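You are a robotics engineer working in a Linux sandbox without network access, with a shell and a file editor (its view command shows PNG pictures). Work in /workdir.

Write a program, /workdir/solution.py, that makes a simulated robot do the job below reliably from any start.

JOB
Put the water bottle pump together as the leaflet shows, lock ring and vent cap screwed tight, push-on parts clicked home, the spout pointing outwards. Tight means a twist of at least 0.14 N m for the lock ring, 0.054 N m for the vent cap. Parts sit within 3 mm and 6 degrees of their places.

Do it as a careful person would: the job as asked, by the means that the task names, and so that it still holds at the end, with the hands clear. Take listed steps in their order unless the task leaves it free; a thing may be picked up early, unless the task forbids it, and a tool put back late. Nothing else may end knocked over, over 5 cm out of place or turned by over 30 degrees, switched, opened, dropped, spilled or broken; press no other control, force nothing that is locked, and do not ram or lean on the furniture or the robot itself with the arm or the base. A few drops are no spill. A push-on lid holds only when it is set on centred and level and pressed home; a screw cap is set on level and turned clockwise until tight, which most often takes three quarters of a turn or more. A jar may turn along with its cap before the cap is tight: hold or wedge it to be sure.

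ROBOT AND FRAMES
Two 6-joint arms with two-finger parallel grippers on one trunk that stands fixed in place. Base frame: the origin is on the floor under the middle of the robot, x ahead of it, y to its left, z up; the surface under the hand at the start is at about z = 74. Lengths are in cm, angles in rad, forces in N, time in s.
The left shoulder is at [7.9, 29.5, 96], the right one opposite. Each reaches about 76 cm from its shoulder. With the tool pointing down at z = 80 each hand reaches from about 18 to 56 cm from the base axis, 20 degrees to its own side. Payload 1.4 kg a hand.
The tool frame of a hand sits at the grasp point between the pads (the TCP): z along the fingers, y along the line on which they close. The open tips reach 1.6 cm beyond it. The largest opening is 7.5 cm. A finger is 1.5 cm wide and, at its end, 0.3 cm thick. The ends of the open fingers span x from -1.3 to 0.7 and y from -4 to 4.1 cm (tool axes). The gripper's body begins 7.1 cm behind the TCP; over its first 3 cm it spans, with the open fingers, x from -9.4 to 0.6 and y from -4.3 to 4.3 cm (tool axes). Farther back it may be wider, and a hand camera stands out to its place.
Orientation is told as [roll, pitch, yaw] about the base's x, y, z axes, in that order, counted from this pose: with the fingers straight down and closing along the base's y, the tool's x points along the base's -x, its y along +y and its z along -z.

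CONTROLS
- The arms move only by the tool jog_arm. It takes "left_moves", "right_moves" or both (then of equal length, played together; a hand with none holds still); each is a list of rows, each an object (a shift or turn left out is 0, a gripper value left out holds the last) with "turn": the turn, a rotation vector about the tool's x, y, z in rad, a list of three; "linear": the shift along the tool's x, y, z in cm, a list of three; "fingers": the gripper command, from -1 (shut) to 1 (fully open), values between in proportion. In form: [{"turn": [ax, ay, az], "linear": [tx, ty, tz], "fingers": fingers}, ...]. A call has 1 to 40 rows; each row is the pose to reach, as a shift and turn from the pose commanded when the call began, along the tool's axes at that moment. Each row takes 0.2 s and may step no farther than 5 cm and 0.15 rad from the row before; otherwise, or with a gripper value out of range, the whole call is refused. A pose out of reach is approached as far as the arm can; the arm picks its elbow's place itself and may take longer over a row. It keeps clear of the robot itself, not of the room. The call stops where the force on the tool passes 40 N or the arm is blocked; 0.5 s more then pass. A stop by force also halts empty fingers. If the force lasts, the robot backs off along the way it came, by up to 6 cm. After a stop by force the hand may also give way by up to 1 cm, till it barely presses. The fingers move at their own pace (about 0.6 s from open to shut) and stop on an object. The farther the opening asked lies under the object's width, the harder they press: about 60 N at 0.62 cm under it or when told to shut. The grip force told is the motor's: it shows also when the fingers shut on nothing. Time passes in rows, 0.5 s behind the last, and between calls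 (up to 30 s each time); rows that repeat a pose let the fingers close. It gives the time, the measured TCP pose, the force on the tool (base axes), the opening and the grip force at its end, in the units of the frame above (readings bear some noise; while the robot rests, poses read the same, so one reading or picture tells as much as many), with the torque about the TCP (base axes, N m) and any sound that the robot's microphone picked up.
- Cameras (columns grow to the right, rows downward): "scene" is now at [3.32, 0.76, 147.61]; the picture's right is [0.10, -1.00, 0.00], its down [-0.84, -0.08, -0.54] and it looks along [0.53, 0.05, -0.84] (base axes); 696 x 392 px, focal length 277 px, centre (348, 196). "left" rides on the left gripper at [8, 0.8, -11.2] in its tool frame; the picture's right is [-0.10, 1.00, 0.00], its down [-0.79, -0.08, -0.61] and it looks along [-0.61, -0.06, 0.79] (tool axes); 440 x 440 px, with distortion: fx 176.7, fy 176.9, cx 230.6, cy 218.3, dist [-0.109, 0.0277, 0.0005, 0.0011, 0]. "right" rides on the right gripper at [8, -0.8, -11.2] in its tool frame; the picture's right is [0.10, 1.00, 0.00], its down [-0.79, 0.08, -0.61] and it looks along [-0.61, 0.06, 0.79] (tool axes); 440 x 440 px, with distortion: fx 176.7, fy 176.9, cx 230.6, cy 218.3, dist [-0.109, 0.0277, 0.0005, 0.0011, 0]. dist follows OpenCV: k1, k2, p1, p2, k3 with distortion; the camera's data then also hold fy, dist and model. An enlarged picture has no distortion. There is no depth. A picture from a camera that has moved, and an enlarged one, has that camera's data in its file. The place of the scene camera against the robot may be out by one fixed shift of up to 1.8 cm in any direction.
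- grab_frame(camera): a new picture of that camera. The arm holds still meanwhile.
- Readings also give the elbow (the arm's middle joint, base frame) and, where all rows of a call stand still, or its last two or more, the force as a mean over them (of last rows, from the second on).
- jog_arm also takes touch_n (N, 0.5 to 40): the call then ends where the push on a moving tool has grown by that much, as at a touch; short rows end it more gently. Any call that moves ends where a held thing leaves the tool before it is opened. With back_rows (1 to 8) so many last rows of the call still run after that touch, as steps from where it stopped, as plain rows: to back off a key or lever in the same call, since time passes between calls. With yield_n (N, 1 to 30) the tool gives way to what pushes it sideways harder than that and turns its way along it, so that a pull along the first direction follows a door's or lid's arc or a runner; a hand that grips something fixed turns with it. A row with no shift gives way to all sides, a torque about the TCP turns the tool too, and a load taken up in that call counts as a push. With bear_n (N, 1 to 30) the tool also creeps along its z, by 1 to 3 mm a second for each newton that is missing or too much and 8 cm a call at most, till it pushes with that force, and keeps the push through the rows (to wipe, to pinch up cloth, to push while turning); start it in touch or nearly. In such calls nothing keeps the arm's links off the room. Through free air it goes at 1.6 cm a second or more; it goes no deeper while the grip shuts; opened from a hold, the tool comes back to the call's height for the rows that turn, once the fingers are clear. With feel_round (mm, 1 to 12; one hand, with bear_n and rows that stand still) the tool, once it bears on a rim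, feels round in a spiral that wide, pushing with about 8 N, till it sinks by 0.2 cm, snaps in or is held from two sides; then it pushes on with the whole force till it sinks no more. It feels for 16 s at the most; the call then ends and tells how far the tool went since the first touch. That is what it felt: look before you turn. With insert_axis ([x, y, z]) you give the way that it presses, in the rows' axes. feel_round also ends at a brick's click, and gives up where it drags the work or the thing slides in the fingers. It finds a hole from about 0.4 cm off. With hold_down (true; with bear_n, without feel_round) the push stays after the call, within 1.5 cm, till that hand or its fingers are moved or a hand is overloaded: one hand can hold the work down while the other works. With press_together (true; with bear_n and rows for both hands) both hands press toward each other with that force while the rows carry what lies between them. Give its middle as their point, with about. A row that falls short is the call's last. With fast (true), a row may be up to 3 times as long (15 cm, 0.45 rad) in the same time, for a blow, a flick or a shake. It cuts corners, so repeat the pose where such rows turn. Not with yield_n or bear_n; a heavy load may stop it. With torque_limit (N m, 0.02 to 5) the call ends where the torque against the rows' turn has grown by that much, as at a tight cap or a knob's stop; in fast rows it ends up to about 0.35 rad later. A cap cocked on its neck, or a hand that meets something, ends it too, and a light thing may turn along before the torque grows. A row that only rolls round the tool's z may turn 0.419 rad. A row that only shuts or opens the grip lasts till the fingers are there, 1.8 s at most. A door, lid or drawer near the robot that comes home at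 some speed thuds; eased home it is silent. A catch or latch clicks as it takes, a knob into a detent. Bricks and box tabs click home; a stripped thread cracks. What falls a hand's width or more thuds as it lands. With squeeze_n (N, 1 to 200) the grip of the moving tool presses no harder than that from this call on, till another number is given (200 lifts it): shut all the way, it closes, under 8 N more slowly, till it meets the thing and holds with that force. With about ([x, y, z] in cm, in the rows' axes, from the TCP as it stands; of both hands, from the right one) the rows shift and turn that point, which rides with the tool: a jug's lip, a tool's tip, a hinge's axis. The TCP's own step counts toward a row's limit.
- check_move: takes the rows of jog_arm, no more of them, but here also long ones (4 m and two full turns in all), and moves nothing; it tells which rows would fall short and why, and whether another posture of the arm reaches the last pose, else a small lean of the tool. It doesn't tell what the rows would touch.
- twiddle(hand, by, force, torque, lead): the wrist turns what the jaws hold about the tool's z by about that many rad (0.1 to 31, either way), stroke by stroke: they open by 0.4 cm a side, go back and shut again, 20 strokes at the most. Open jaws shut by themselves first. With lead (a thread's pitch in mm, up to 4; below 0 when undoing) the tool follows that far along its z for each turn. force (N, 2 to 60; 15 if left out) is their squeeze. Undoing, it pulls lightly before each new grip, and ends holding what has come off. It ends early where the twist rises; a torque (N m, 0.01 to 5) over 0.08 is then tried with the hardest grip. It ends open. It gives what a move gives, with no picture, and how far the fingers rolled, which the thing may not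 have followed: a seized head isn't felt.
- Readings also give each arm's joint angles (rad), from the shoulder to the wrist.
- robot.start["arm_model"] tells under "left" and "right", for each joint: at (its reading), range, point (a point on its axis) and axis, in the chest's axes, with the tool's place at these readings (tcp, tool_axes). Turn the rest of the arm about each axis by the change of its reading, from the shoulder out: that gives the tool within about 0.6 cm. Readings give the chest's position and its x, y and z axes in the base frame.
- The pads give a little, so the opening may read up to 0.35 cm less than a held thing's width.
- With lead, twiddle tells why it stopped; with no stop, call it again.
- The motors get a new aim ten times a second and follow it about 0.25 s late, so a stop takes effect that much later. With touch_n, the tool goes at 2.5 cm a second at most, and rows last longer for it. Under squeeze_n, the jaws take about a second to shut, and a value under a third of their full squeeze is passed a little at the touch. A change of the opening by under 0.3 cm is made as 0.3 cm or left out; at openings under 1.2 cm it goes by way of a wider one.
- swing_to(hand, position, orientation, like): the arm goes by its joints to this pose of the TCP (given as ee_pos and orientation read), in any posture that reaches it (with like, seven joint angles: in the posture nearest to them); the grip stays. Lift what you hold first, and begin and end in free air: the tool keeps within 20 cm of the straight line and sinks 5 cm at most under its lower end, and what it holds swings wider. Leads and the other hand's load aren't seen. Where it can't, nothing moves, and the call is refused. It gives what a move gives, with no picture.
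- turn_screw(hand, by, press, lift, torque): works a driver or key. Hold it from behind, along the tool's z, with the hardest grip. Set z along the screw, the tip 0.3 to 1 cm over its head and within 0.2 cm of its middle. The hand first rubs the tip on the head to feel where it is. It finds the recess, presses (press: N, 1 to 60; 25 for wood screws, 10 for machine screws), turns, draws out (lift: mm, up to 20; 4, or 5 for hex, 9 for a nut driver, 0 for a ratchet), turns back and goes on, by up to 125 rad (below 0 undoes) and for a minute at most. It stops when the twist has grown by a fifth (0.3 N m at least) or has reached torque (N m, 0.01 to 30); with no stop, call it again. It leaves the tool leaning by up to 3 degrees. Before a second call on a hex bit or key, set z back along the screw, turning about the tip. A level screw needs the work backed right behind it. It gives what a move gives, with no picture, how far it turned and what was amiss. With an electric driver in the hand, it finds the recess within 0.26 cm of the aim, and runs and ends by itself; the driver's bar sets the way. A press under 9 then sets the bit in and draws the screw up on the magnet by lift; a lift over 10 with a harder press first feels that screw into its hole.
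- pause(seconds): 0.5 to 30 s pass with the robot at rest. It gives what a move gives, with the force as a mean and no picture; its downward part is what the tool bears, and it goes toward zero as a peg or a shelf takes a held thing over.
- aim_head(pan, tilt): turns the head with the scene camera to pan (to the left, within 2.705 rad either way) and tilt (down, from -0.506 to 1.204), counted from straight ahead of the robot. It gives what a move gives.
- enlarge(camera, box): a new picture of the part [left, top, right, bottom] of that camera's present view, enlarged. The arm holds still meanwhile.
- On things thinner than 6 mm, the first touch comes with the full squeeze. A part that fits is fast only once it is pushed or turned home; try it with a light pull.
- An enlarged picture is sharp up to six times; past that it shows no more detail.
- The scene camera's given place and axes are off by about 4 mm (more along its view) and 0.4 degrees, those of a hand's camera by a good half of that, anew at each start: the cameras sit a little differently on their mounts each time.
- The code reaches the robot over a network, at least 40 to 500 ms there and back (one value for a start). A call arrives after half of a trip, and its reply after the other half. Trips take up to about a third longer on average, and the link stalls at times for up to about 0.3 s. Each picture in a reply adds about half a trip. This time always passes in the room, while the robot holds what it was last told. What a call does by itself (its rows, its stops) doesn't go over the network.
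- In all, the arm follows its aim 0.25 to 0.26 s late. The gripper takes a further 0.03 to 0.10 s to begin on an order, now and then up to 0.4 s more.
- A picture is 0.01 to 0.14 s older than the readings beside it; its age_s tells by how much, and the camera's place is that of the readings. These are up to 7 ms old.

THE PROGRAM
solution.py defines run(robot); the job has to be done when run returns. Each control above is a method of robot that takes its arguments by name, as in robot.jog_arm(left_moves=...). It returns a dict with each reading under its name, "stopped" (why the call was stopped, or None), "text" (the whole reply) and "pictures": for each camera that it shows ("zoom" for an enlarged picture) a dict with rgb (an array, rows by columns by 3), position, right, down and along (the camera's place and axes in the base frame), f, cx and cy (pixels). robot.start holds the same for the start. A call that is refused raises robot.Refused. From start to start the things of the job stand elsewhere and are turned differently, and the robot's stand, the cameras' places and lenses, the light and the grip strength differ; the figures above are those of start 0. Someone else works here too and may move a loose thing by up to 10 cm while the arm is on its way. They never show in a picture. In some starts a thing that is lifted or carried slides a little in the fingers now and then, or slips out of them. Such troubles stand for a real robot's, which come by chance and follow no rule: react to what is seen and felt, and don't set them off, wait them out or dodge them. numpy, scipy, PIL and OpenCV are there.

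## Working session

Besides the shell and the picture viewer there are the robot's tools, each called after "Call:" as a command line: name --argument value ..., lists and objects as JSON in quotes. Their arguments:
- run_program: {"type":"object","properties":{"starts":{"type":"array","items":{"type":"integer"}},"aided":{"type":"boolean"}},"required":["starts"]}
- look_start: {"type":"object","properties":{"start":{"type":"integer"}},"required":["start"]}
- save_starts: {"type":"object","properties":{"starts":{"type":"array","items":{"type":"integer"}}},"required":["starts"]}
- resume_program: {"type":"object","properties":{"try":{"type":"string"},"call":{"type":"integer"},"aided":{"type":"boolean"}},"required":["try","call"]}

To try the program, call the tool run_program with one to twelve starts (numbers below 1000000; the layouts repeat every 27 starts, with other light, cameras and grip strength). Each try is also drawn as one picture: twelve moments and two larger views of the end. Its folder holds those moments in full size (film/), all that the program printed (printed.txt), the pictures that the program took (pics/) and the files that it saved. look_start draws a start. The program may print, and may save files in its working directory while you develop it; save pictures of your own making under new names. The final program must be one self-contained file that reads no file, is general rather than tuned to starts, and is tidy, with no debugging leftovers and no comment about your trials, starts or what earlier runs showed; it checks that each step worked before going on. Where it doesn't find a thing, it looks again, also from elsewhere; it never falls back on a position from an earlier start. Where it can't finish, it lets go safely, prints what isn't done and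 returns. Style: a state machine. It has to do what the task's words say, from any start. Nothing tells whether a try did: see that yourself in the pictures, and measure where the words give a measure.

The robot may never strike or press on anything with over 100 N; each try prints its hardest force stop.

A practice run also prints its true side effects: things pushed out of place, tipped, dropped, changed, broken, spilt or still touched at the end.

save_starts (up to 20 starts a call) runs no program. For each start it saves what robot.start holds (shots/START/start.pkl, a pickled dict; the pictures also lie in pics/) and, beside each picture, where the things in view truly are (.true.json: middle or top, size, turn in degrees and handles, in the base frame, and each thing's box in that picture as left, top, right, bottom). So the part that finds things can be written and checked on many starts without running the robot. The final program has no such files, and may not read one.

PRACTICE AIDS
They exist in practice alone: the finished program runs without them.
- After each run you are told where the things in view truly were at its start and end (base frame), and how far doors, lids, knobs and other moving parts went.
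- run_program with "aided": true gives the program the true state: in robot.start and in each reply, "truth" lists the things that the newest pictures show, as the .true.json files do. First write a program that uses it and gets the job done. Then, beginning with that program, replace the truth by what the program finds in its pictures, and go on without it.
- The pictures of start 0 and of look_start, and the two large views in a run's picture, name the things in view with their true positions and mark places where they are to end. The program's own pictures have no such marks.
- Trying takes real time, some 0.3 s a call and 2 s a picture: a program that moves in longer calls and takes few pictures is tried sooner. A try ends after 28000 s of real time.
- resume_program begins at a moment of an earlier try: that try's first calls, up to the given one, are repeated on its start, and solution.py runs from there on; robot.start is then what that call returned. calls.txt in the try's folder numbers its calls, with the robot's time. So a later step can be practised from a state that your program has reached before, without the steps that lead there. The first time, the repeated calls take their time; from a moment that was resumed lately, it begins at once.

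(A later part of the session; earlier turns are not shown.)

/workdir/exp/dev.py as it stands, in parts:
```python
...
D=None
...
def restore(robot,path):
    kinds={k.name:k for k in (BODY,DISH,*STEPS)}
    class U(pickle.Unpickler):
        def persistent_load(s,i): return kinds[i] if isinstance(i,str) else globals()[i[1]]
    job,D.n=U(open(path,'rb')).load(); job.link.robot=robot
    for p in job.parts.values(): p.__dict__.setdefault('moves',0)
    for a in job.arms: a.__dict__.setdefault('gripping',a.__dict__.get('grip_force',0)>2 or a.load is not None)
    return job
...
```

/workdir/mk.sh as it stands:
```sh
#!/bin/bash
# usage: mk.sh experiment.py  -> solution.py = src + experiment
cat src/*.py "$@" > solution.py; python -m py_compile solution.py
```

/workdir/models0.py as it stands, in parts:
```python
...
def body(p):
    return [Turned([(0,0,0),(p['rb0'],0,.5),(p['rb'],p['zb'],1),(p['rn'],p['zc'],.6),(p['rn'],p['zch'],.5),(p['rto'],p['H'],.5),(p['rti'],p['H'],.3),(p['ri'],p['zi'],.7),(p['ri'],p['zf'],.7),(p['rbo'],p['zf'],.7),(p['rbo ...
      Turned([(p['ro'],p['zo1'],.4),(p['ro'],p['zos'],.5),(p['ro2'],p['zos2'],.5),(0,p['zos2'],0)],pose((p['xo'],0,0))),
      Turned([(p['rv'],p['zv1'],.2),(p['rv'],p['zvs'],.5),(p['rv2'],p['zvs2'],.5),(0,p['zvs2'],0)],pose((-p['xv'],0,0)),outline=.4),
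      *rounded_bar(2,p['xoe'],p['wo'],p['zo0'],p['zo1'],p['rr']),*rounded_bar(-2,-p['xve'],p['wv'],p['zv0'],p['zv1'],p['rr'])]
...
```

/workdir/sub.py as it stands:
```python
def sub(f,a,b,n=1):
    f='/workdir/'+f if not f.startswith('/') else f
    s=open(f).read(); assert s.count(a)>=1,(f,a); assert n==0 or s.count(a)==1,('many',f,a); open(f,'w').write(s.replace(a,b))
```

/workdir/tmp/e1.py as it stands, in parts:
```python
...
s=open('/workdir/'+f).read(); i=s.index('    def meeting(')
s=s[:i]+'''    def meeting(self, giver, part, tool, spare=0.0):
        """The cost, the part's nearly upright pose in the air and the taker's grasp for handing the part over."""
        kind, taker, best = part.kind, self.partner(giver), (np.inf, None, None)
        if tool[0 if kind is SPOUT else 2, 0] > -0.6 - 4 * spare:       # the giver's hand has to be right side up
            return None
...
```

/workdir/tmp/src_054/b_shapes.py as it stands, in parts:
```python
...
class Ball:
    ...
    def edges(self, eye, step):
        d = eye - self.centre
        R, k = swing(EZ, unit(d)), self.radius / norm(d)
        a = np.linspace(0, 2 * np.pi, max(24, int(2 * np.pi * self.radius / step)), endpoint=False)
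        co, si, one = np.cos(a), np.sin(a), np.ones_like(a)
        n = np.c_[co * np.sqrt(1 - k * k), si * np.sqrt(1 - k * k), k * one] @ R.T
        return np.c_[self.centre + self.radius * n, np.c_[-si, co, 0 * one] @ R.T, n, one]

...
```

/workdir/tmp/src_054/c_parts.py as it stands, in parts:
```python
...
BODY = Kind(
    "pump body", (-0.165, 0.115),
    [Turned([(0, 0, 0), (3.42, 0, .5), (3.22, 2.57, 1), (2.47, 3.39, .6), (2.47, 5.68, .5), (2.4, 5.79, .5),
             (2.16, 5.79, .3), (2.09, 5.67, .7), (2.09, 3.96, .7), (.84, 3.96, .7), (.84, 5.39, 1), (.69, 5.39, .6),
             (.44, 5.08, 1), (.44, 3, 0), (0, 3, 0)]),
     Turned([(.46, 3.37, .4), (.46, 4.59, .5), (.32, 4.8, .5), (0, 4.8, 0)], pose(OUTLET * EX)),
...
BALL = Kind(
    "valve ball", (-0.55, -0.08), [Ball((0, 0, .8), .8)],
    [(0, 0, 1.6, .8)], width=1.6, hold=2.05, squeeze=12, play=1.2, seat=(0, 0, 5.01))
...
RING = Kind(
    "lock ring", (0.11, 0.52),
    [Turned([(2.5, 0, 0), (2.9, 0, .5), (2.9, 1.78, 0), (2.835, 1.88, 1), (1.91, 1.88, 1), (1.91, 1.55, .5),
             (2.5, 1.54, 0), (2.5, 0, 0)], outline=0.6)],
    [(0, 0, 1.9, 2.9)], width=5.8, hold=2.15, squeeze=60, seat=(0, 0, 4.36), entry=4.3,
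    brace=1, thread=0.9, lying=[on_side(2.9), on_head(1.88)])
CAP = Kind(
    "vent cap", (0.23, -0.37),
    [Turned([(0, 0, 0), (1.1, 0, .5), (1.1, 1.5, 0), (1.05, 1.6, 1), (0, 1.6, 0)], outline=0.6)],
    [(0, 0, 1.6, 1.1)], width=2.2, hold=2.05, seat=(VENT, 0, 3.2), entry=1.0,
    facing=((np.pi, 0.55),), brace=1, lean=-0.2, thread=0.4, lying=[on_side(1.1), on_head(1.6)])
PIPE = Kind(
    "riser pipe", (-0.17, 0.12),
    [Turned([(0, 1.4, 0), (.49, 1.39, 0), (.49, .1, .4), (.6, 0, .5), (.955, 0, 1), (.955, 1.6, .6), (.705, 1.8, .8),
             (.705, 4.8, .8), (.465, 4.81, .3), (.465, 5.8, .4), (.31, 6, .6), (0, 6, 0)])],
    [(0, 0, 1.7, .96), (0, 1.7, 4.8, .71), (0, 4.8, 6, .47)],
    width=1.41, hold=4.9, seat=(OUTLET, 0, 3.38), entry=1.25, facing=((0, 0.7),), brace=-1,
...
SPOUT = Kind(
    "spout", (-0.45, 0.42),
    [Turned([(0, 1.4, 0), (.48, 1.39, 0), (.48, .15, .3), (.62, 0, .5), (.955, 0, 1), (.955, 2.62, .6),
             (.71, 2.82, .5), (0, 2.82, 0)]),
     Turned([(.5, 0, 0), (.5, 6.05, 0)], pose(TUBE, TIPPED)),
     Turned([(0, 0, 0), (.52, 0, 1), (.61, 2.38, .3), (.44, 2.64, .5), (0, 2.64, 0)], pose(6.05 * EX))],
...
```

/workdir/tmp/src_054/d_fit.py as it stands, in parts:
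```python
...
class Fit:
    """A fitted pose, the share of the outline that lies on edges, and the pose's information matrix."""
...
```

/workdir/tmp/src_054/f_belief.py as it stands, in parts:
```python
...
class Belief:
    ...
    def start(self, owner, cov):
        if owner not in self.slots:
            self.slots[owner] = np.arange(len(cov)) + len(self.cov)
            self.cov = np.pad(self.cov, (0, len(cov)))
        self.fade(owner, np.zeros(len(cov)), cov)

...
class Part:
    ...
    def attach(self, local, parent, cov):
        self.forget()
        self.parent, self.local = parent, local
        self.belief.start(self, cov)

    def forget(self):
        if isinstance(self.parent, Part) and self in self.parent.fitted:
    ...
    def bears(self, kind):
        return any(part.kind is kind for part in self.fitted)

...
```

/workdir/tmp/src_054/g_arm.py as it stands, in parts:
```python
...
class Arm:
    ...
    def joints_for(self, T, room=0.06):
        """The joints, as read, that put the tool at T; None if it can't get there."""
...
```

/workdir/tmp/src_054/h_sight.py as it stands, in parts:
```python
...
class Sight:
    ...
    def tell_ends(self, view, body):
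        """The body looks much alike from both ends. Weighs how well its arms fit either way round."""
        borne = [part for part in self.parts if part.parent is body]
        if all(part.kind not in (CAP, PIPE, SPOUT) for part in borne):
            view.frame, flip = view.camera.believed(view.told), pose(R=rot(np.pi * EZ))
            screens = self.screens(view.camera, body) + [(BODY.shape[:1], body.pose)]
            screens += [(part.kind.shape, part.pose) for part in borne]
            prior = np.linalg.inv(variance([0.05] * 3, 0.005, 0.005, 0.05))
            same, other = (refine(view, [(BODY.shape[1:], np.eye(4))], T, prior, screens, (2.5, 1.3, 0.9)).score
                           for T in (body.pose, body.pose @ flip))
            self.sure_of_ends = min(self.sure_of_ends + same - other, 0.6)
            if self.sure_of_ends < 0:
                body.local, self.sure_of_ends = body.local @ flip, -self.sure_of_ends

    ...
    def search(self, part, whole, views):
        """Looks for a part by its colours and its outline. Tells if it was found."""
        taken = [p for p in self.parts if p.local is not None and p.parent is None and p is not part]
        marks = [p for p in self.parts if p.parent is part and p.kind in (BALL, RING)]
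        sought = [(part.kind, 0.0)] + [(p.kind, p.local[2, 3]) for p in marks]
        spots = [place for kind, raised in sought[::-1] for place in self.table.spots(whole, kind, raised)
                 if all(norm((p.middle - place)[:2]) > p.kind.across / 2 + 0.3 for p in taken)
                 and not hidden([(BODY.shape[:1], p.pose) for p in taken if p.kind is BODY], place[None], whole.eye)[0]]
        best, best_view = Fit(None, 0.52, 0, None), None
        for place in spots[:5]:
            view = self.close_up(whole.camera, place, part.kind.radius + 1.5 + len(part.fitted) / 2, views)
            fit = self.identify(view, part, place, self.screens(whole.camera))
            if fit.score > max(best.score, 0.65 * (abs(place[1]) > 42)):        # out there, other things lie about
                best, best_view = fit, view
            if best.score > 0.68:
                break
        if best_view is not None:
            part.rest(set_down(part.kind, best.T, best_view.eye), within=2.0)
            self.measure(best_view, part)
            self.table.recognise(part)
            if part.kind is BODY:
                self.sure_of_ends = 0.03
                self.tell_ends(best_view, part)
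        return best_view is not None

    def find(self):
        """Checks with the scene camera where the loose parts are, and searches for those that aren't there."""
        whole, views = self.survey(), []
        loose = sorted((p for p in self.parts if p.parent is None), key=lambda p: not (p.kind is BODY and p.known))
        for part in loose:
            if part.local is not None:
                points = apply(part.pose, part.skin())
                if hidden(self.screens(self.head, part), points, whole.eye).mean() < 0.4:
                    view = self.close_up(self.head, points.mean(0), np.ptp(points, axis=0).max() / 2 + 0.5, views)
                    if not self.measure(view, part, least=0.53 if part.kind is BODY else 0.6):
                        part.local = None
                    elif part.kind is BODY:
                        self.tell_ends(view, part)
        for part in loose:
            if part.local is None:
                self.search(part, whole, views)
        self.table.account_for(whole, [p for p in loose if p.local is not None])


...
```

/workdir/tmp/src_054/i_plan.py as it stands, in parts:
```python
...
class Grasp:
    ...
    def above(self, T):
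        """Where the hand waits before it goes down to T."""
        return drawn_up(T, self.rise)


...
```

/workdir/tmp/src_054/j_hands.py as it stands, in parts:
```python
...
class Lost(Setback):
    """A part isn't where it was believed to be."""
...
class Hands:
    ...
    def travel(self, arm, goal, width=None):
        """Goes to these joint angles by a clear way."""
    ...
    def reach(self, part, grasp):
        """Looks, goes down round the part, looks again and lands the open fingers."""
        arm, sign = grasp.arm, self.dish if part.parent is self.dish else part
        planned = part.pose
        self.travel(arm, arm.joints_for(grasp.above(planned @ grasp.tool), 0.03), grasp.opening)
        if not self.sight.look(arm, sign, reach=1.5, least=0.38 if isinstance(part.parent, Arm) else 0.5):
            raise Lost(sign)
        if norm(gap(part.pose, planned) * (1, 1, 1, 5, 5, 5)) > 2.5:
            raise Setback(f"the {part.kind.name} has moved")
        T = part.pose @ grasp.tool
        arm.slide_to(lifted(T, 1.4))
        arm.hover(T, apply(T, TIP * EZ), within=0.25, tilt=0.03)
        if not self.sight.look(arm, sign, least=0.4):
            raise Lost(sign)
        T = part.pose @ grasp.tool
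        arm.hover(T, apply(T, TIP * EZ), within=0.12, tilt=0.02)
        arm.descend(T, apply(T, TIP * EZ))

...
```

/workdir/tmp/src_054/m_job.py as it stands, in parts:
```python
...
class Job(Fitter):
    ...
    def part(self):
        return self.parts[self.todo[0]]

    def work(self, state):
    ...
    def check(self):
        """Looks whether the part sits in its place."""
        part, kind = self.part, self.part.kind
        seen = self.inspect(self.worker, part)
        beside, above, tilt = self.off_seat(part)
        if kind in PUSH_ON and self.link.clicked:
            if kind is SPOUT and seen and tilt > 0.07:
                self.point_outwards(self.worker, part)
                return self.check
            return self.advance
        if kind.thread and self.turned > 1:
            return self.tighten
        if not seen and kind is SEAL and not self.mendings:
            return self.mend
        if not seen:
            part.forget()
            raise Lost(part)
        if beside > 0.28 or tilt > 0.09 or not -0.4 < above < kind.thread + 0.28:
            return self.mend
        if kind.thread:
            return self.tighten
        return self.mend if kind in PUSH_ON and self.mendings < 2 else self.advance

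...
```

View /workdir/tmp/m86.png

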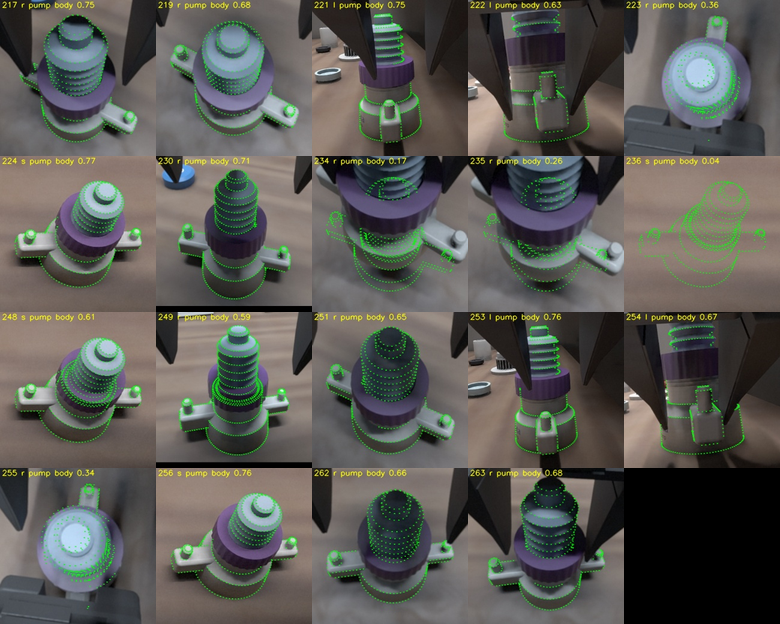

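View /workdir/tmp/m.png

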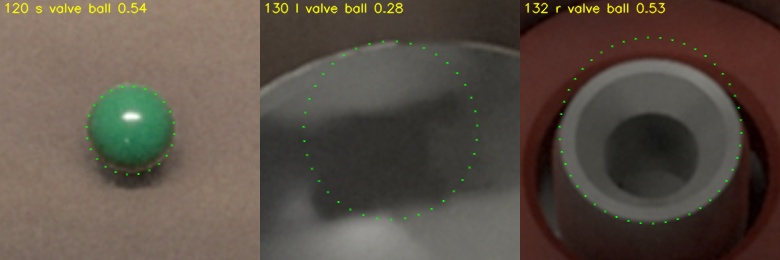

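```bash
cd /workdir && cat src/l_fit.py
```

```text
# ---------------------------------------------------------------- fitting parts

PUSH_ON = (CAGE, PIPE, SPOUT, TOP)
PUSHES = (16, 24, 30, 34)               # N
TIGHT = {RING: 0.14, CAP: 0.054}        # N m
THREAD_TURN = 6 * np.pi
SLIPPING_GRIP = 23                      # N; the pads slip on a tight ring or cap before its thread suffers


class Fitter(Bench):
    """Sets parts on the pump, pushes them home and screws them tight."""

    holder = None       # the arm that holds the pump
    turned = 0.0        # how far the part that was set on last has been turned
    mendings = 0        # how often it has been put right

    def look_at_pump(self, camera):
        return self.sight.look(camera, self.body, least=0.38) or self.sight.look(camera, self.body, reach=2.5)

    def look_at_both(self, camera, part):
        least = 0.33 if part.kind is SEAL and self.mendings else 0.45       # down in the neck, it lies in the shade
        return self.look_at_pump(camera) and self.sight.look(camera, part, least=least)

    def inspect(self, arm, part):
        """Looks at a part on the pump from where the hand is, and with the hand clear. Tells if it was seen."""
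        seen = False
        if norm(arm.pose[:3, 3] - part.middle) < 8:
            seen = self.look_at_both(arm, part)
            self.withdraw(arm)
        elif self.view([arm], part.middle, 22.0) is None:
            raise Setback(f"the {part.kind.name} can't be looked at")
        if self.look_at_both(arm, part) or seen:
            return True
        self.park(arm)      # the hand's shadow may be in the way
        return self.look_at_both(self.sight.head, part)

    def off_seat(self, part):
        """How far the part is beside and above its seat, and how far it is tilted or turned."""
        T = inv(self.body.pose @ part.kind.seat) @ part.pose
        if part.kind is BALL:
            return norm(apply(T, BALL.middle)[:2]), (apply(T, BALL.middle) - BALL.middle)[2], 0.0
        return norm(T[:2, 3]), T[2, 3], angle_between(T[:3, 2], EZ) if part.kind.round else norm(rotvec(T[:3, :3]))

    # ------------------------------------------------------------ holding the pump

    def hold(self, helper, kind):
        """Stands the fingertips on the table, either side of one of the pump's arms, and grips that arm."""
        if self.holder is None:
            self.park(self.partner(helper))
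            grasp = self.holding(helper, kind, self.body.pose)
            self.reach(self.body, grasp)
            self.holder, helper.grasp = helper, grasp
            tips = apply(helper.pose, (FINGER_EDGE, 0, TIP))
            helper.bear(tips, 5)
            helper.shut(200)
            helper.bear(tips, 12)
            self.body.loosen(variance(0.2, 0.2, 0, 0, 0, 0.05))
            if abs(helper.width - grasp.width) > 0.4:
                raise Setback("the pump isn't held")

    def let_go(self):
        helper, self.holder = self.holder, None
        if helper is not None:
            helper.open(helper.grasp.opening)
            self.body.loosen(variance(0.2, 0.2, 0, 0, 0, 0.04))
            self.lift(helper, helper.grasp.rise)

    # ------------------------------------------------------------ setting a part on

    def approach(self, arm):
        """Brings what the hand holds over its seat. Returns its seated pose in the body's frame."""
        part = arm.load
        room = self.work_room(arm, part.kind, self.body.pose)
        ways = room and list(self.approaches(room, part.kind, inv(part.local), self.body.pose))
        if not ways:
            raise Setback(f"the {part.kind.name} can't be fitted as it is held")
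        place = min(ways, key=lambda way: way[0])[1]
        self.travel(arm, arm.joints_for(lifted(self.body.pose @ place, part.kind.entry + 4) @ inv(part.local), 0.03))
        return place

    def land(self, arm, target):
        """Lands the held part at the pose that target() gives from the latest pictures."""
        part = arm.load
        tilt, turn = (0.2, 0.2) if part.kind is BALL else (0.02, 0.05 if part.kind.round else 0.015)

        def look():
            if not self.look_at_pump(arm):
                raise Lost(self.body)
            self.check_load(arm)
            if not self.sight.look(arm, part, least=0.45):
                raise Setback(f"the {part.kind.name} can't be seen in the hand")

        look()
        arm.slide_to(lifted(target(), 1.5) @ inv(part.local))
        for attempt in range(5):
            T = target()
            if not arm.hover(T @ inv(part.local), T[:3, 3], 0.05 + 0.02 * attempt, tilt, turn) and attempt:
                break
            look()
            if attempt == 0:
                self.look_at_both(self.sight.head, part)
        T = target()
        arm.descend(T @ inv(part.local), T[:3, 3], creep=part.kind is RING)

    def lower(self, arm, place, height):
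        """Sinks the held part, along the line of its seat, to this height over it."""
        part, T = arm.load, self.body.pose @ place
        for _ in range(4):
            depth = self.off_seat(part)[1] - height
            if depth > 0.1:
                middle = lifted(T, height + max(depth - 1.3, 0))
                arm.sink(middle @ inv(part.local), middle[:3, 3], min(depth, 1.3))

    def push(self, arm, point, forces=PUSHES):
        """Pushes down harder and harder, until something clicks home."""
        for force in forces:
            if not self.link.clicked:
                arm.bear(point, force)
                arm.relax()

    def hook(self, arm, place):
        """Passes the lock ring's lip over the bellows, which it only just clears.

        The tilted ring dips its low edge beside the bellows' top, is drawn against it, and levels about that edge."""
        ring, bellows = arm.load, self.parts[BELLOWS]
        side = arm.chain.axes[0, 2] * unit(cross(EZ, bellows.middle - arm.chain.points[0]))

        def edge(past, depth):
            return apply(bellows.pose, BELLOWS_TOP * EZ) + (past - LIP_RADIUS) * side - depth * EZ

        def target(tilt, past, depth):
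            level = (self.body.pose @ place)[:3, :3]
            R = rot(tilt * cross(side, EZ)) @ level
            return pose(edge(past, depth) - R @ level.T @ (LIP * EZ - LIP_RADIUS * side), R)

        def joints(tilt, past, depth, *moving):
            return arm.nearest(target(tilt, past, depth) @ inv(ring.local), edge(past, depth),
                               np.isin(range(6), moving), np.array([1, 1, 0.3, 5, 5, 0]))[0]

        for _ in range(4):
            self.land(arm, lambda: target(0.22, -0.35, 0.22))
            sinking = joints(0, 0, 0.4, 0, 1, 3, 4)[1] > arm.q[1] + 0.005       # or the edge would come up again
            moving = (0, 1, 3, 4) if sinking else (0, 3, 4)
            path = np.array([joints(0.22, past, 0.22, 0) for past in (-0.15, 0.05, 0.25, 0.35)]
                            + [joints(tilt, min(0.35, 6 * tilt), 0.4, *moving) for tilt in np.linspace(0.2, 0, 11)])
            path[:, 1] = np.maximum.accumulate(path[:, 1])
            arm.follow(path)
            T = target(0, 0, 0.9)
            arm.sink(T @ inv(ring.local), T[:3, 3], 0.6)
            self.look_at_both(arm, ring)
            T = inv(bellows.pose) @ ring.pose
            if T[2, 3] + LIP + LIP_RADIUS * norm(T[:2, 2]) < BELLOWS_TOP - 0.3:
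                return
            arm.slide_to(lifted(arm.pose, 2.5))
        raise Setback("the lock ring catches on the bellows")

    def leave(self, arm):
        """Lets the part go where it is on the pump; all but the push-on parts then drop into place."""
        part = arm.load
        T, kind = part.pose, part.kind
        if kind not in PUSH_ON:
            T = lifted(self.body.pose @ kind.seat, kind.thread)
        in_neck = kind is CAGE and apply(inv(self.body.pose) @ arm.pose, TIP * EZ)[2] < NECK + 0.25
        self.release(arm, 0.6 if in_neck else 1.2)      # fingers that open in the neck would jam there
        part.put(T, self.body, variance(0.12, 0.12, 0.4, 0.06, 0.06, 0.05))

    def engage(self, arm, place):
        """Lands the held part on its peg, again and again until it sinks onto it."""
        kind = arm.load.kind

        def engaged():
            return kind is CAGE or self.off_seat(arm.load)[1] < kind.entry - 0.3

        for _ in range(4):
            self.land(arm, lambda: lifted(self.body.pose @ place, kind.entry))
            self.lower(arm, place, kind.entry - 0.6)
            if not engaged():
                arm.rub(arm.load.pose[:3, 3], 2.0)
            if engaged():
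                return
            arm.slide_to(lifted(arm.pose, 2.0))
        raise Setback(f"the {kind.name} doesn't go onto its peg")

    def set_on(self, arm):
        """Puts what the hand holds on the pump; a push-on part is pushed home."""
        part, self.link.clicked, self.turned = arm.load, False, 0.0
        kind = part.kind
        if kind.brace and kind is not RING:
            self.hold(self.partner(arm), kind)
        place = self.approach(arm)
        if kind is RING:
            self.hook(arm, place)
            self.lower(arm, place, 1.4)
        elif kind in (*PUSH_ON, CAP):
            self.engage(arm, place)
        else:
            self.land(arm, lambda: lifted(self.body.pose @ place, kind.entry))
        if kind is BELLOWS:
            self.lower(arm, place, 0.0)
        if kind in PUSH_ON:
            arm.shut(200)
            self.push(arm, part.pose[:3, 3])
        self.leave(arm)

    def press(self, arm, part):
        """Presses on the top of a part that stands proud, with the fingertips; those for the seal straddle the boss."""
        kind, at = part.kind, self.body.pose
        if kind.brace:
            self.hold(self.partner(arm), kind)
        top = (kind.bulk[kind.bulk[:, 0] == 0, 2].max() + max(self.off_seat(part)[1], 0)) * EZ
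        tool = tip_at(top, tool_axes(np.pi, kind.lean))
        ways = list(self.approaches(self.work_room(arm, kind, at) or self.room(arm), kind, tool, at))
        if not ways:
            raise Setback(f"the {kind.name} can't be reached")
        place = min(ways, key=lambda way: way[0] + self.whim * self.chance.random())[1]
        grasp = Grasp(arm, at, at @ place @ tool, 0.0, self.body.columns()[:, 3].max())
        grasp.opening = 2.3 if kind is SEAL else 0.0
        self.reach(self.body, grasp)
        self.push(arm, apply(arm.pose, TIP * EZ), (24, 32, 36) if kind in PUSH_ON else (5,))
        part.attach(kind.seat, self.body, variance(0.12, 0.12, 0.4, 0.06, 0.06, 0.1))

    def centre(self, arm, seal):
        """Shuts the fingers lightly on a seal that hangs on the neck's rim, so that it drops in when they open."""
        at, T = self.body.pose, inv(self.body.pose) @ seal.pose
        overhang = azimuth(at[:3, :3] @ (T[:3, 3] - 2 * T[:3, 2]))
        hands = [tip_at(apply(at, (NECK + 0.2) * EZ), tool_axes(overhang + t))
                 for off in (0, 0.3, -0.3, 0.6, -0.6, 1, -1) for t in (off + np.pi / 2, off - np.pi / 2)]
        room = self.room(arm, [self.body])
        for hand in hands:
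            grasp = Grasp(arm, at, hand, SEAL.width + 0.6, TABLE + NECK + 1)
            if standing(room, grasp, hand) is not None:
                self.reach(self.body, grasp)
                arm.shut(SEAL.squeeze)
                arm.open(grasp.opening)
                self.body.loosen(variance(0.5, 0.5, 0, 0, 0, 0.05))
                seal.attach(SEAL.seat, self.body, variance(0.12, 0.12, 0.6, 0.08, 0.08, 0.1))
                return
        raise Setback("the seal ring can't be reached")

    # ------------------------------------------------------------ screwing

    def stroke(self, arm, part, lean, first, last, grip):
        """Turns to the first yaw, grips the part with that force, turns to the last and opens. Returns the twist."""
        centre = part.pose[:3, 3] + (part.kind.hold - TIP) * EZ
        arm.circle(centre, lean, first)
        if grip:
            arm.shut(grip)
            if abs(arm.width - part.kind.width) > 0.4:
                raise Setback(f"the fingers miss the {part.kind.name}")
        start = tool_yaw(arm.pose)
        arm.circle(centre, lean, last, 3.0 * bool(grip))
        twist = abs(arm.q - arm.aim)[5] * STIFFNESS[5] / 100
        self.turned += bool(grip) * wrap(start - tool_yaw(arm.pose))
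        arm.relax(min(part.kind.width + part.kind.play, OPENING))
        return twist

    def point_outwards(self, arm, spout):
        self.hold(self.partner(arm), SPOUT)
        self.reach(self.body, Grasp(arm, self.body.pose, spout.pose @ from_above(SPOUT), SPOUT.width, TABLE + PUMP_TOP))
        self.stroke(arm, spout, SPOUT.lean, tool_yaw(arm.pose), azimuth(-self.body.pose[:3, 0]), SLIPPING_GRIP)
        spout.attach(SPOUT.seat, self.body, variance(0.05, 0.05, 0.05, 0.02, 0.02, 0.15))

    def screw(self, arm, part):
        """Turns the ring or cap down its thread. Tells if the twist showed, stroke after stroke, that it is tight."""
        kind = part.kind
        self.hold(self.partner(arm), kind)
        grasp, lean, yaws = self.turning(arm, kind, self.body.pose)
        if len(yaws) < 4:
            raise Setback(f"no room to turn the {kind.name}")
        self.reach(self.body, grasp)
        twists = [self.stroke(arm, part, lean, yaws[0], yaws[-1], grip=0) for _ in range(2)]
        plenty, running = max(self.turned + 6, 1.7 * THREAD_TURN), 2 if kind is RING else 3
        while self.turned < plenty:
            firmer = float(np.interp(self.turned - THREAD_TURN, (4, 8), (1, 1.35)))     # if the pads slip too soon
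            twists.append(self.stroke(arm, part, lean, yaws[0], yaws[-1], firmer * SLIPPING_GRIP))
            part.local[2, 3] = kind.seat[2, 3] + kind.thread * max(1 - self.turned / THREAD_TURN, 0)
            if len(twists) > 4 and self.turned > THREAD_TURN:
                if min(twists[-running:]) > np.median(twists[:-running]) + 1.5 * TIGHT[kind]:
                    return True
        return False
```

```bash
cd /workdir && grep -n "off seat" runs/054_start86/log.txt | tail -8; grep -n "fitted\|bears(\|parent is part\|parent is body" src/*.py; sed -n '/^def restore/,/^$/p' exp/dev.py; grep -n "def restore" -A25 exp/dev.py | head -50
```

```text
118:[150 242]  off seat 0.14 -0.05 0.024 clicked False
166:[205 319]  off seat 0.03 0.02 0.000 clicked False
239:[293 450]  off seat 0.03 -0.02 0.006 clicked True
331:[406 624]  off seat 0.06 0.09 0.005 clicked False
399:[497 752]  off seat 0.05 1.07 0.012 clicked False
424:[525 798]  off seat 0.31 1.14 0.011 clicked False
468:[577 866]  off seat 0.10 1.00 0.012 clicked False
510:[630 966]  off seat 0.10 0.98 0.009 clicked False
src/d_fit.py:82:    """A fitted pose, the share of the outline that lies on edges, and the pose's information matrix."""
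src/f_belief.py:67:        self.local, self.parent, self.fitted, self.moves = None, None, [], 0
src/f_belief.py:79:        """Whether it stands about, on the table or on the pump, neither carried nor counted as fitted."""
src/f_belief.py:80:        on_part = isinstance(self.parent, Part) and self.parent.loose and self not in self.parent.fitted
src/f_belief.py:100:        if isinstance(self.parent, Part) and self in self.parent.fitted:
src/f_belief.py:101:            self.parent.fitted.remove(self)
src/f_belief.py:125:        """Its kind and the kinds of the parts fitted to it, with their poses in its frame."""
src/f_belief.py:126:        return [(self.kind, np.eye(4))] + [(part.kind, part.local) for part in self.fitted]
src/f_belief.py:128:    def bears(self, kind):
src/f_belief.py:129:        return any(part.kind is kind for part in self.fitted)
src/h_sight.py:173:            if other is not part and other.known and other not in part.fitted:
src/h_sight.py:288:        shapes = [(kind.shape, np.eye(4))] + [(p.kind.shape, p.local) for p in self.parts if p.parent is part]
src/h_sight.py:299:                for start in slide(view, shapes, T, 2.0 + len(part.fitted) / 4, count=2 if kind.round and level else 1):
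src/h_sight.py:311:        borne = [part for part in self.parts if part.parent is body]
src/h_sight.py:334:        marks = [p for p in self.parts if p.parent is part and p.kind in (BALL, RING)]
src/h_sight.py:341:            view = self.close_up(whole.camera, place, part.kind.radius + 1.5 + len(part.fitted) / 2, views)
src/i_plan.py:114:        taken, raised = (RING, RING.seat[2, 3]) if part.bears(RING) else (kind, 0.0)
src/i_plan.py:119:                if not part.bears(PIPE) or kind.allows(yaw - azimuth(T[:3, 0])):
src/j_hands.py:28:        self.dish.fitted = [self.parts[BALL]]
src/k_bench.py:83:        if self.body.bears(BELLOWS) and not self.body.bears(RING):
src/k_bench.py:136:        """The arm's room by the time that this kind of part is fitted."""
src/k_bench.py:206:        berth = 2.5 if brace else 13.5 if self.body.bears(SPOUT) else 7.5
src/l_fit.py:78:            raise Setback(f"the {part.kind.name} can't be fitted as it is held")
src/m_job.py:124:        """Counts the part as fitted, and clears the hands."""
src/m_job.py:128:        self.body.fitted.append(part)
def restore(robot,path):
    kinds={k.name:k for k in (BODY,DISH,*STEPS)}
    class U(pickle.Unpickler):
        def persistent_load(s,i): return kinds[i] if isinstance(i,str) else globals()[i[1]]
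    job,D.n=U(open(path,'rb')).load(); job.link.robot=robot
    for p in job.parts.values(): p.__dict__.setdefault('moves',0)
    for a in job.arms: a.__dict__.setdefault('gripping',a.__dict__.get('grip_force',0)>2 or a.load is not None)
    return job
def state_(name):
    fn=getattr(Job,name)
    def g(self):
        D.job=self
        if name in('survey','fetch','fit','check','tighten','mend','recover'): checkpoint(self,'%d_%s'%(D.n,name))
        log('STATE',name,self.todo[0].name if self.todo else '','real %.0f'%(time.time()-D.t0))
        try: r=fn(self)
        except Exception as e:
            log('TROUBLE',repr(e),' < '.join(f.name for f in traceback.extract_tb(e.__traceback__)[::-1] if f.name!='g')[:150])
            if not isinstance(e,Setback): log(traceback.format_exc())
            D.troubles=getattr(D,'troubles',[])+[self.todo[0].name if self.todo else '']
            if D.troubles.count(D.troubles[-1])>TROUBLES: raise TooLong()
            raise
        if name in('check','tighten') and self.part.known: log(' off seat %.2f %.2f %.3f'%self.off_seat(self.part),'clicked',self.link.clicked)
        if name=='wake': log(' parts',[(p.kind.name.split()[-1],p.middle[:2].round().astype(int).tolist() if p.known else None) for p in self.parts.values()])
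        return r
    g.__name__=name; setattr(Job,name,g)
for _n in 'wake survey fetch fit check tighten mend advance recover finish give_up'.split(): state_(_n)
def dev_run(robot,fn):
    global D
    D=Dev()
    for t in robot.start.get('truth') or []: D.truth[t['name']]=t
    try: fn(robot)
    except BaseException: log(traceback.format_exc()); print('EXC',traceback.format_exc()[-300:])
    pickle.dump(D.rec,open('rec.pkl','wb')); log('real %.0f s'%(time.time()-D.t0))
_run=run
def main(robot): _run(robot)
def run(robot): dev_run(robot,main)
109:def restore(robot,path):
110-    kinds={k.name:k for k in (BODY,DISH,*STEPS)}
111-    class U(pickle.Unpickler):
112-        def persistent_load(s,i): return kinds[i] if isinstance(i,str) else globals()[i[1]]
113-    job,D.n=U(open(path,'rb')).load(); job.link.robot=robot
114-    for p in job.parts.values(): p.__dict__.setdefault('moves',0)
115-    for a in job.arms: a.__dict__.setdefault('gripping',a.__dict__.get('grip_force',0)>2 or a.load is not None)
116-    return job
117-def state_(name):
118-    fn=getattr(Job,name)
119-    def g(self):
120-        D.job=self
121-        if name in('survey','fetch','fit','check','tighten','mend','recover'): checkpoint(self,'%d_%s'%(D.n,name))
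122-        log('STATE',name,self.todo[0].name if self.todo else '','real %.0f'%(time.time()-D.t0))
123-        try: r=fn(self)
124-        except Exception as e:
125-            log('TROUBLE',repr(e),' < '.join(f.name for f in traceback.extract_tb(e.__traceback__)[::-1] if f.name!='g')[:150])
126-            if not isinstance(e,Setback): log(traceback.format_exc())
127-            D.troubles=getattr(D,'troubles',[])+[self.todo[0].name if self.todo else '']
128-            if D.troubles.count(D.troubles[-1])>TROUBLES: raise TooLong()
129-            raise
130-        if name in('check','tighten') and self.part.known: log(' off seat %.2f %.2f %.3f'%self.off_seat(self.part),'clicked',self.link.clicked)
131-        if name=='wake': log(' parts',[(p.kind.name.split()[-1],p.middle[:2].round().astype(int).tolist() if p.known else None) for p in self.parts.values()])
132-        return r
133-    g.__name__=name; setattr(Job,name,g)
134-for _n in 'wake survey fetch fit check tighten mend advance recover finish give_up'.split(): state_(_n)
```

```bash
cd /workdir && cat > tmp/e.py <<'EOF'
from sub import sub
sub('src/b_shapes.py','max(24, int(2 * np.pi * self.radius / step))','max(40, int(2 * np.pi * self.radius / step))')
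sub('src/f_belief.py','''        self.local, self.parent, self.fitted, self.moves = None, None, [], 0
''','''        self.local, self.parent, self.moves = None, None, 0
        self.borne, self.fitted = [], []        # the parts on it, and those of them that count as fitted
''')
sub('src/f_belief.py','''        self.parent, self.local = parent, local
''','''        self.parent, self.local = parent, local
        if isinstance(parent, Part):
            parent.borne.append(self)
''')
sub('src/f_belief.py','''        if isinstance(self.parent, Part) and self in self.parent.fitted:
            self.parent.fitted.remove(self)
''','''        if isinstance(self.parent, Part):
            self.parent.borne.remove(self)
            self.parent.fitted = [part for part in self.parent.fitted if part is not self]
''')
sub('src/f_belief.py','''part.kind is kind for part in self.fitted)''','''part.kind is kind for part in self.borne)''')
sub('src/h_sight.py','''for p in self.parts if p.parent is part]
        H =''','''for p in part.borne]
        H =''')
sub('src/h_sight.py','''        borne = [part for part in self.parts if part.parent is body]
        if all(part.kind not in (CAP, PIPE, SPOUT) for part in borne):''','''        if not any(body.bears(kind) for kind in (CAP, PIPE, SPOUT)):''')
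sub('src/h_sight.py','''part.pose) for part in borne]''','''part.pose) for part in body.borne]''')
sub('src/h_sight.py','''[p for p in self.parts if p.parent is part and p.kind in (BALL, RING)]''','''[p for p in part.borne if p.kind in (BALL, RING)]''')
sub('src/h_sight.py','''least=0.53 if part.kind is BODY else 0.6):''','''least={BODY: 0.53, BALL: 0.45}.get(part.kind, 0.6)):''')
sub('src/h_sight.py','''Fit(None, 0.52, 0, None), None''','''Fit(None, 0.45 if part.kind is BALL else 0.52, 0, None), None''')
sub('src/j_hands.py','''        arm, sign = grasp.arm, self.dish if part.parent is self.dish else part
        planned = part.pose
        self.travel(arm, arm.joints_for(grasp.above(planned @ grasp.tool), 0.03), grasp.opening)
        if not self.sight.look(arm, sign, reach=1.5, least=0.38 if isinstance(part.parent, Arm) else 0.5):
            raise Lost(sign)
''','''        arm, planned = grasp.arm, part.pose
        signs = [self.dish] if part.parent is self.dish else [part, *(p for p in part.borne if p.loose)]

        def look(**how):
            if not any(self.sight.look(arm, sign, **how) for sign in signs):
                raise Lost(signs[0])

        self.travel(arm, arm.joints_for(grasp.above(planned @ grasp.tool), 0.03), grasp.opening)
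        look(reach=1.5, least=0.38 if isinstance(part.parent, Arm) else 0.5)
''')
sub('src/j_hands.py','''        if not self.sight.look(arm, sign, least=0.4):
            raise Lost(sign)
''','''        look(least=0.4)
''')
sub('src/m_job.py','''        if beside > 0.28 or tilt > 0.09 or not -0.4 < above < kind.thread + 0.28:
''','''        slack = 0.6 if kind is RING else 0.28       # a level ring this far down can only be round the neck
        if beside > slack or tilt > 0.09 or not -0.4 < above < kind.thread + slack:
''')
sub('exp/dev.py','''    for a in job.arms: a.__dict__.setdefault('gripping\'''','''    for p in job.parts.values(): p.__dict__.setdefault('borne',[c for c in job.parts.values() if c.parent is p])
    for a in job.arms: a.__dict__.setdefault('gripping\'''')
EOF
PYTHONPATH=.:$PYTHONPATH python tmp/e.py && grep -n "ov/" exp/dev.py | head; sed -n 60,108p exp/dev.py; ls runs/054_start86/cp | sort -n | sed -n '/^4[0-9][0-9]/p;/^5/p'; ls runs/054_start85/cp | sort -n | head -30 | tr '\n' ' '
```

```text
40:    cv2.putText(im,label,(3,12),0,.42,(0,255,255),1,cv2.LINE_AA); os.makedirs('ov',exist_ok=True); cv2.imwrite('ov/%03d.jpg'%D.k,im)
48:        pickle.dump((v,view.camera.side,part.kind.name,part.pose,f.T,[(k.name,a) for k,a in part.members()],[(a.pose,a.width) for a in self.link.arms]),open('ov/%03d.pkl'%D.k,'wb'))
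            g.__name__=name
            return g
        setattr(cls,name,wrap_(getattr(cls,name),name))
traced(Job,'drag','take','put_down','move','hold','let_go','land','hook','hand_over','push','leave','press','seek','put_away','point_outwards','centre','engage')
_lower=Job.lower
def lower_(self,arm,place,h):
    _lower(self,arm,place,h); log(' lowered to %.2f: beside %.2f above %.2f tilt %.3f'%(h,*self.off_seat(arm.load)),'F',arm.wrench[:3].round())
Job.lower=lower_
_push=Job.push
def push_(self,arm,*a):
    _push(self,arm,*a)
    if arm.load: log(' pushed: beside %.2f above %.2f tilt %.3f'%self.off_seat(arm.load))
Job.push=push_
_rub=Arm.rub
def rub_(self,*a):
    _rub(self,*a); log(' rubbed: beside %.2f above %.2f tilt %.3f'%Job.off_seat(D.job,self.load))
Arm.rub=rub_
traced(Job,'station','inspect','calibrate',after=True)
traced(Sight,'search','calibrate_lens',after=True)
_stroke=Job.stroke
def stroke_(self,*a,**k):
    r=_stroke(self,*a,**k); log(' stroke %.2f@%.1f'%(r,self.turned)); return r
Job.stroke=stroke_
_tinted=Sight.tinted
def tinted_(self,*a):
    r=_tinted(self,*a)
    if not r: log('  NOT TINTED')
    return r
Sight.tinted=tinted_
def miss_of(arm,T,point):
    return np.r_[apply(arm.pose@inv(T),point)-point,np.degrees(gap(arm.pose,T)[3:])]
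_hover=Arm.hover
def hover_(self,T,point,*a,**k):
    n=D.n; r=_hover(self,T,point,*a,**k); q,m=self.nearest(T,point,np.arange(6)==1,np.ones(6))
    log('  hover',self.side[0],D.n-n,'calls; miss',m[:3],np.degrees(m[3:]).round(1),'up %.0f'%(1000*(q[1]-self.q[1])),'lag',((self.aim-self.q)*1000).round().astype(int)); return r
Arm.hover=hover_
_desc=Arm.descend
def desc_(self,T,point,*a,**k):
    r=_desc(self,T,point,*a,**k); log('  descend',miss_of(self,T,point),'F',self.wrench.round()); return r
Arm.descend=desc_
def checkpoint(job,name):
    r=job.link.robot; job.link.robot=None
    class P(pickle.Pickler):
        def persistent_id(s,o): return o.name if isinstance(o,Kind) else ('cls',o.__name__) if isinstance(o,type) and globals().get(o.__name__) is o else None
    os.makedirs('cp',exist_ok=True); tb=job.sight.table
    if tb is not None: cells=tb.cells; tb.cells=cells.astype(np.float32); tb.wall_distance=tb.wall_distance.astype(np.float32)
    with open('cp/%s.pkl'%name,'wb') as f: P(f).dump((job,D.n))
    if tb is not None: tb.cells=cells
    job.link.robot=r
401_check.pkl
408_survey.pkl
414_fetch.pkl
435_survey.pkl
441_fetch.pkl
450_fit.pkl
492_check.pkl
497_tighten.pkl
512_recover.pkl
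517_survey.pkl
522_check.pkl
522_fetch.pkl
525_mend.pkl
535_fit.pkl
538_recover.pkl
560_survey.pkl
574_check.pkl
574_fetch.pkl
577_tighten.pkl
592_recover.pkl
598_survey.pkl
38_survey.pkl 46_fetch.pkl 64_survey.pkl 71_fetch.pkl 90_survey.pkl 96_fetch.pkl 107_fit.pkl 135_check.pkl 143_survey.pkl 149_fetch.pkl 161_fit.pkl 172_recover.pkl 193_survey.pkl 199_fetch.pkl 222_survey.pkl 262_recover.pkl 262_survey.pkl 299_recover.pkl 299_survey.pkl 335_recover.pkl 335_survey.pkl 373_recover.pkl 373_survey.pkl 409_recover.pkl 409_survey.pkl 445_recover.pkl 445_survey.pkl 481_recover.pkl 481_survey.pkl 
```

```bash
cd /workdir && cat > exp/r.py <<'EOF'
def main(robot):
    t=robot.start['time_s']
    run_,cp=min({('054_start85','222_survey'):322,('054_start86','497_tighten'):752,('054_start86','603_fetch'):911}.items(),key=lambda kv:abs(kv[1]-t))[0]
    H=restore(robot,'/workdir/runs/%s/cp/%s.pkl'%(run_,cp)); D.job=H
    H.todo=H.todo[:1]
    H.work(getattr(H,cp.split('_')[1]))
EOF
./mk.sh exp/dev.py exp/r.py
```

```text
(no output)
```

Call:
resume_program --try "054_start85" --call 222

```text
start 85: the program ran to its end; ended at 399 s after 56 calls; force stops 0; side effects: none; picture: runs/055_start85/film.png
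truly, at the start (base frame, cm): pump body middle [49.0, 1.0, 76.9], turned -107.0 degrees; seal ring middle [38.4, 16.1, 74.4], turned 26.0 degrees; valve ball middle [48.7, 23.0, 75.2], turned -87.0 degrees; bellows middle [46.3, 34.7, 77.6], turned 109.0 degrees; valve cage middle [56.4, 14.1, 75.3], turned 126.0 degrees; lock ring middle [60.9, 23.2, 74.9], turned -9.0 degrees; vent cap middle [50.7, -24.2, 74.8], turned 116.0 degrees; riser pipe middle [37.4, 4.4, 74.8], turned -163.0 degrees; spout middle [42.4, -14.5, 74.8], turned 122.0 degrees; press top middle [45.8, 14.3, 75.0], turned -167.0 degrees; small dish middle [48.7, 23.0, 74.5], turned -87.0 degrees; new lamp disc middle [42.0, -45.0, 74.9], turned -90.0 degrees; frosted lens middle [52.0, -42.0, 74.8], turned -90.0 degrees
truly, at the end (base frame, cm): pump body middle [42.3, -27.1, 76.9], turned 88.0 degrees; seal ring middle [42.3, -27.2, 78.4], turned 22.0 degrees; valve ball middle [42.3, -27.2, 79.8], turned -32.0 degrees; bellows middle [40.7, 27.3, 77.6], turned 110.0 degrees; valve cage middle [56.4, 14.1, 75.3], turned 126.0 degrees; lock ring middle [60.9, 23.2, 74.9], turned -9.0 degrees; vent cap middle [50.7, -24.2, 74.8], turned 116.0 degrees; riser pipe middle [37.4, 4.6, 74.8], turned 124.0 degrees; spout middle [42.4, -14.5, 74.8], turned 122.0 degrees; press top middle [45.8, 14.3, 75.0], turned -167.0 degrees; new lamp disc middle [42.0, -45.0, 74.9], turned -90.0 degrees; frosted lens middle [52.0, -42.0, 74.8], turned -90.0 degrees; small dish middle [47.8, 22.2, 74.5], turned -86.0 degrees; spot lamp base middle [49.0, -60.0, 76.9], turned -90.0 degrees; reflector middle [60.0, -48.0, 75.2], turned -90.0 degrees; burnt lamp disc middle [38.0, -70.0, 74.9], turned -90.0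 degrees
The pump is put together.
```

Call:
resume_program --try "054_start86" --call 497

```text
start 86: the program ran to its end; ended at 1156 s after 144 calls; force stops 0; side effects: none; picture: runs/056_start86/film.png
truly, at the start (base frame, cm): pump body middle [42.0, -12.4, 76.9], turned 174.0 degrees; seal ring middle [52.3, 26.1, 74.4], turned -65.0 degrees; bellows middle [48.0, 18.1, 77.6], turned 103.0 degrees; valve cage middle [33.7, 12.6, 75.3], turned 100.0 degrees; lock ring middle [68.5, 31.0, 74.9], turned -38.0 degrees; vent cap middle [55.8, 16.8, 74.8], turned 77.0 degrees; riser pipe middle [46.7, 0.1, 74.8], turned -112.0 degrees; spout middle [39.6, 5.5, 74.8], turned 74.0 degrees; press top middle [53.4, -11.1, 75.0], turned -1.0 degrees; new lamp disc middle [42.0, -45.0, 74.9], turned -90.0 degrees; frosted lens middle [52.0, -42.0, 74.8], turned -90.0 degrees; small dish middle [57.1, 7.7, 74.5], turned -114.0 degrees
truly, at the end (base frame, cm): pump body middle [40.8, -24.0, 76.9], turned 88.0 degrees; bellows middle [40.8, -24.1, 82.4], turned 114.0 degrees; valve cage middle [40.8, -24.2, 80.1], turned 51.0 degrees; lock ring middle [40.8, -24.2, 79.3], turned -140.0 degrees; vent cap middle [55.8, 16.8, 74.8], turned 77.0 degrees; riser pipe middle [46.7, 0.1, 74.8], turned -112.0 degrees; spout middle [39.6, 5.5, 74.8], turned 74.0 degrees; press top middle [53.4, -11.1, 75.0], turned -1.0 degrees; new lamp disc middle [42.0, -45.0, 74.9], turned -90.0 degrees; frosted lens middle [52.0, -42.0, 74.8], turned -90.0 degrees; spot lamp base middle [49.0, -60.0, 76.9], turned -90.0 degrees; reflector middle [60.0, -48.0, 75.2], turned -90.0 degrees; burnt lamp disc middle [38.0, -70.0, 74.9], turned -90.0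 degrees
The pump is put together.
```

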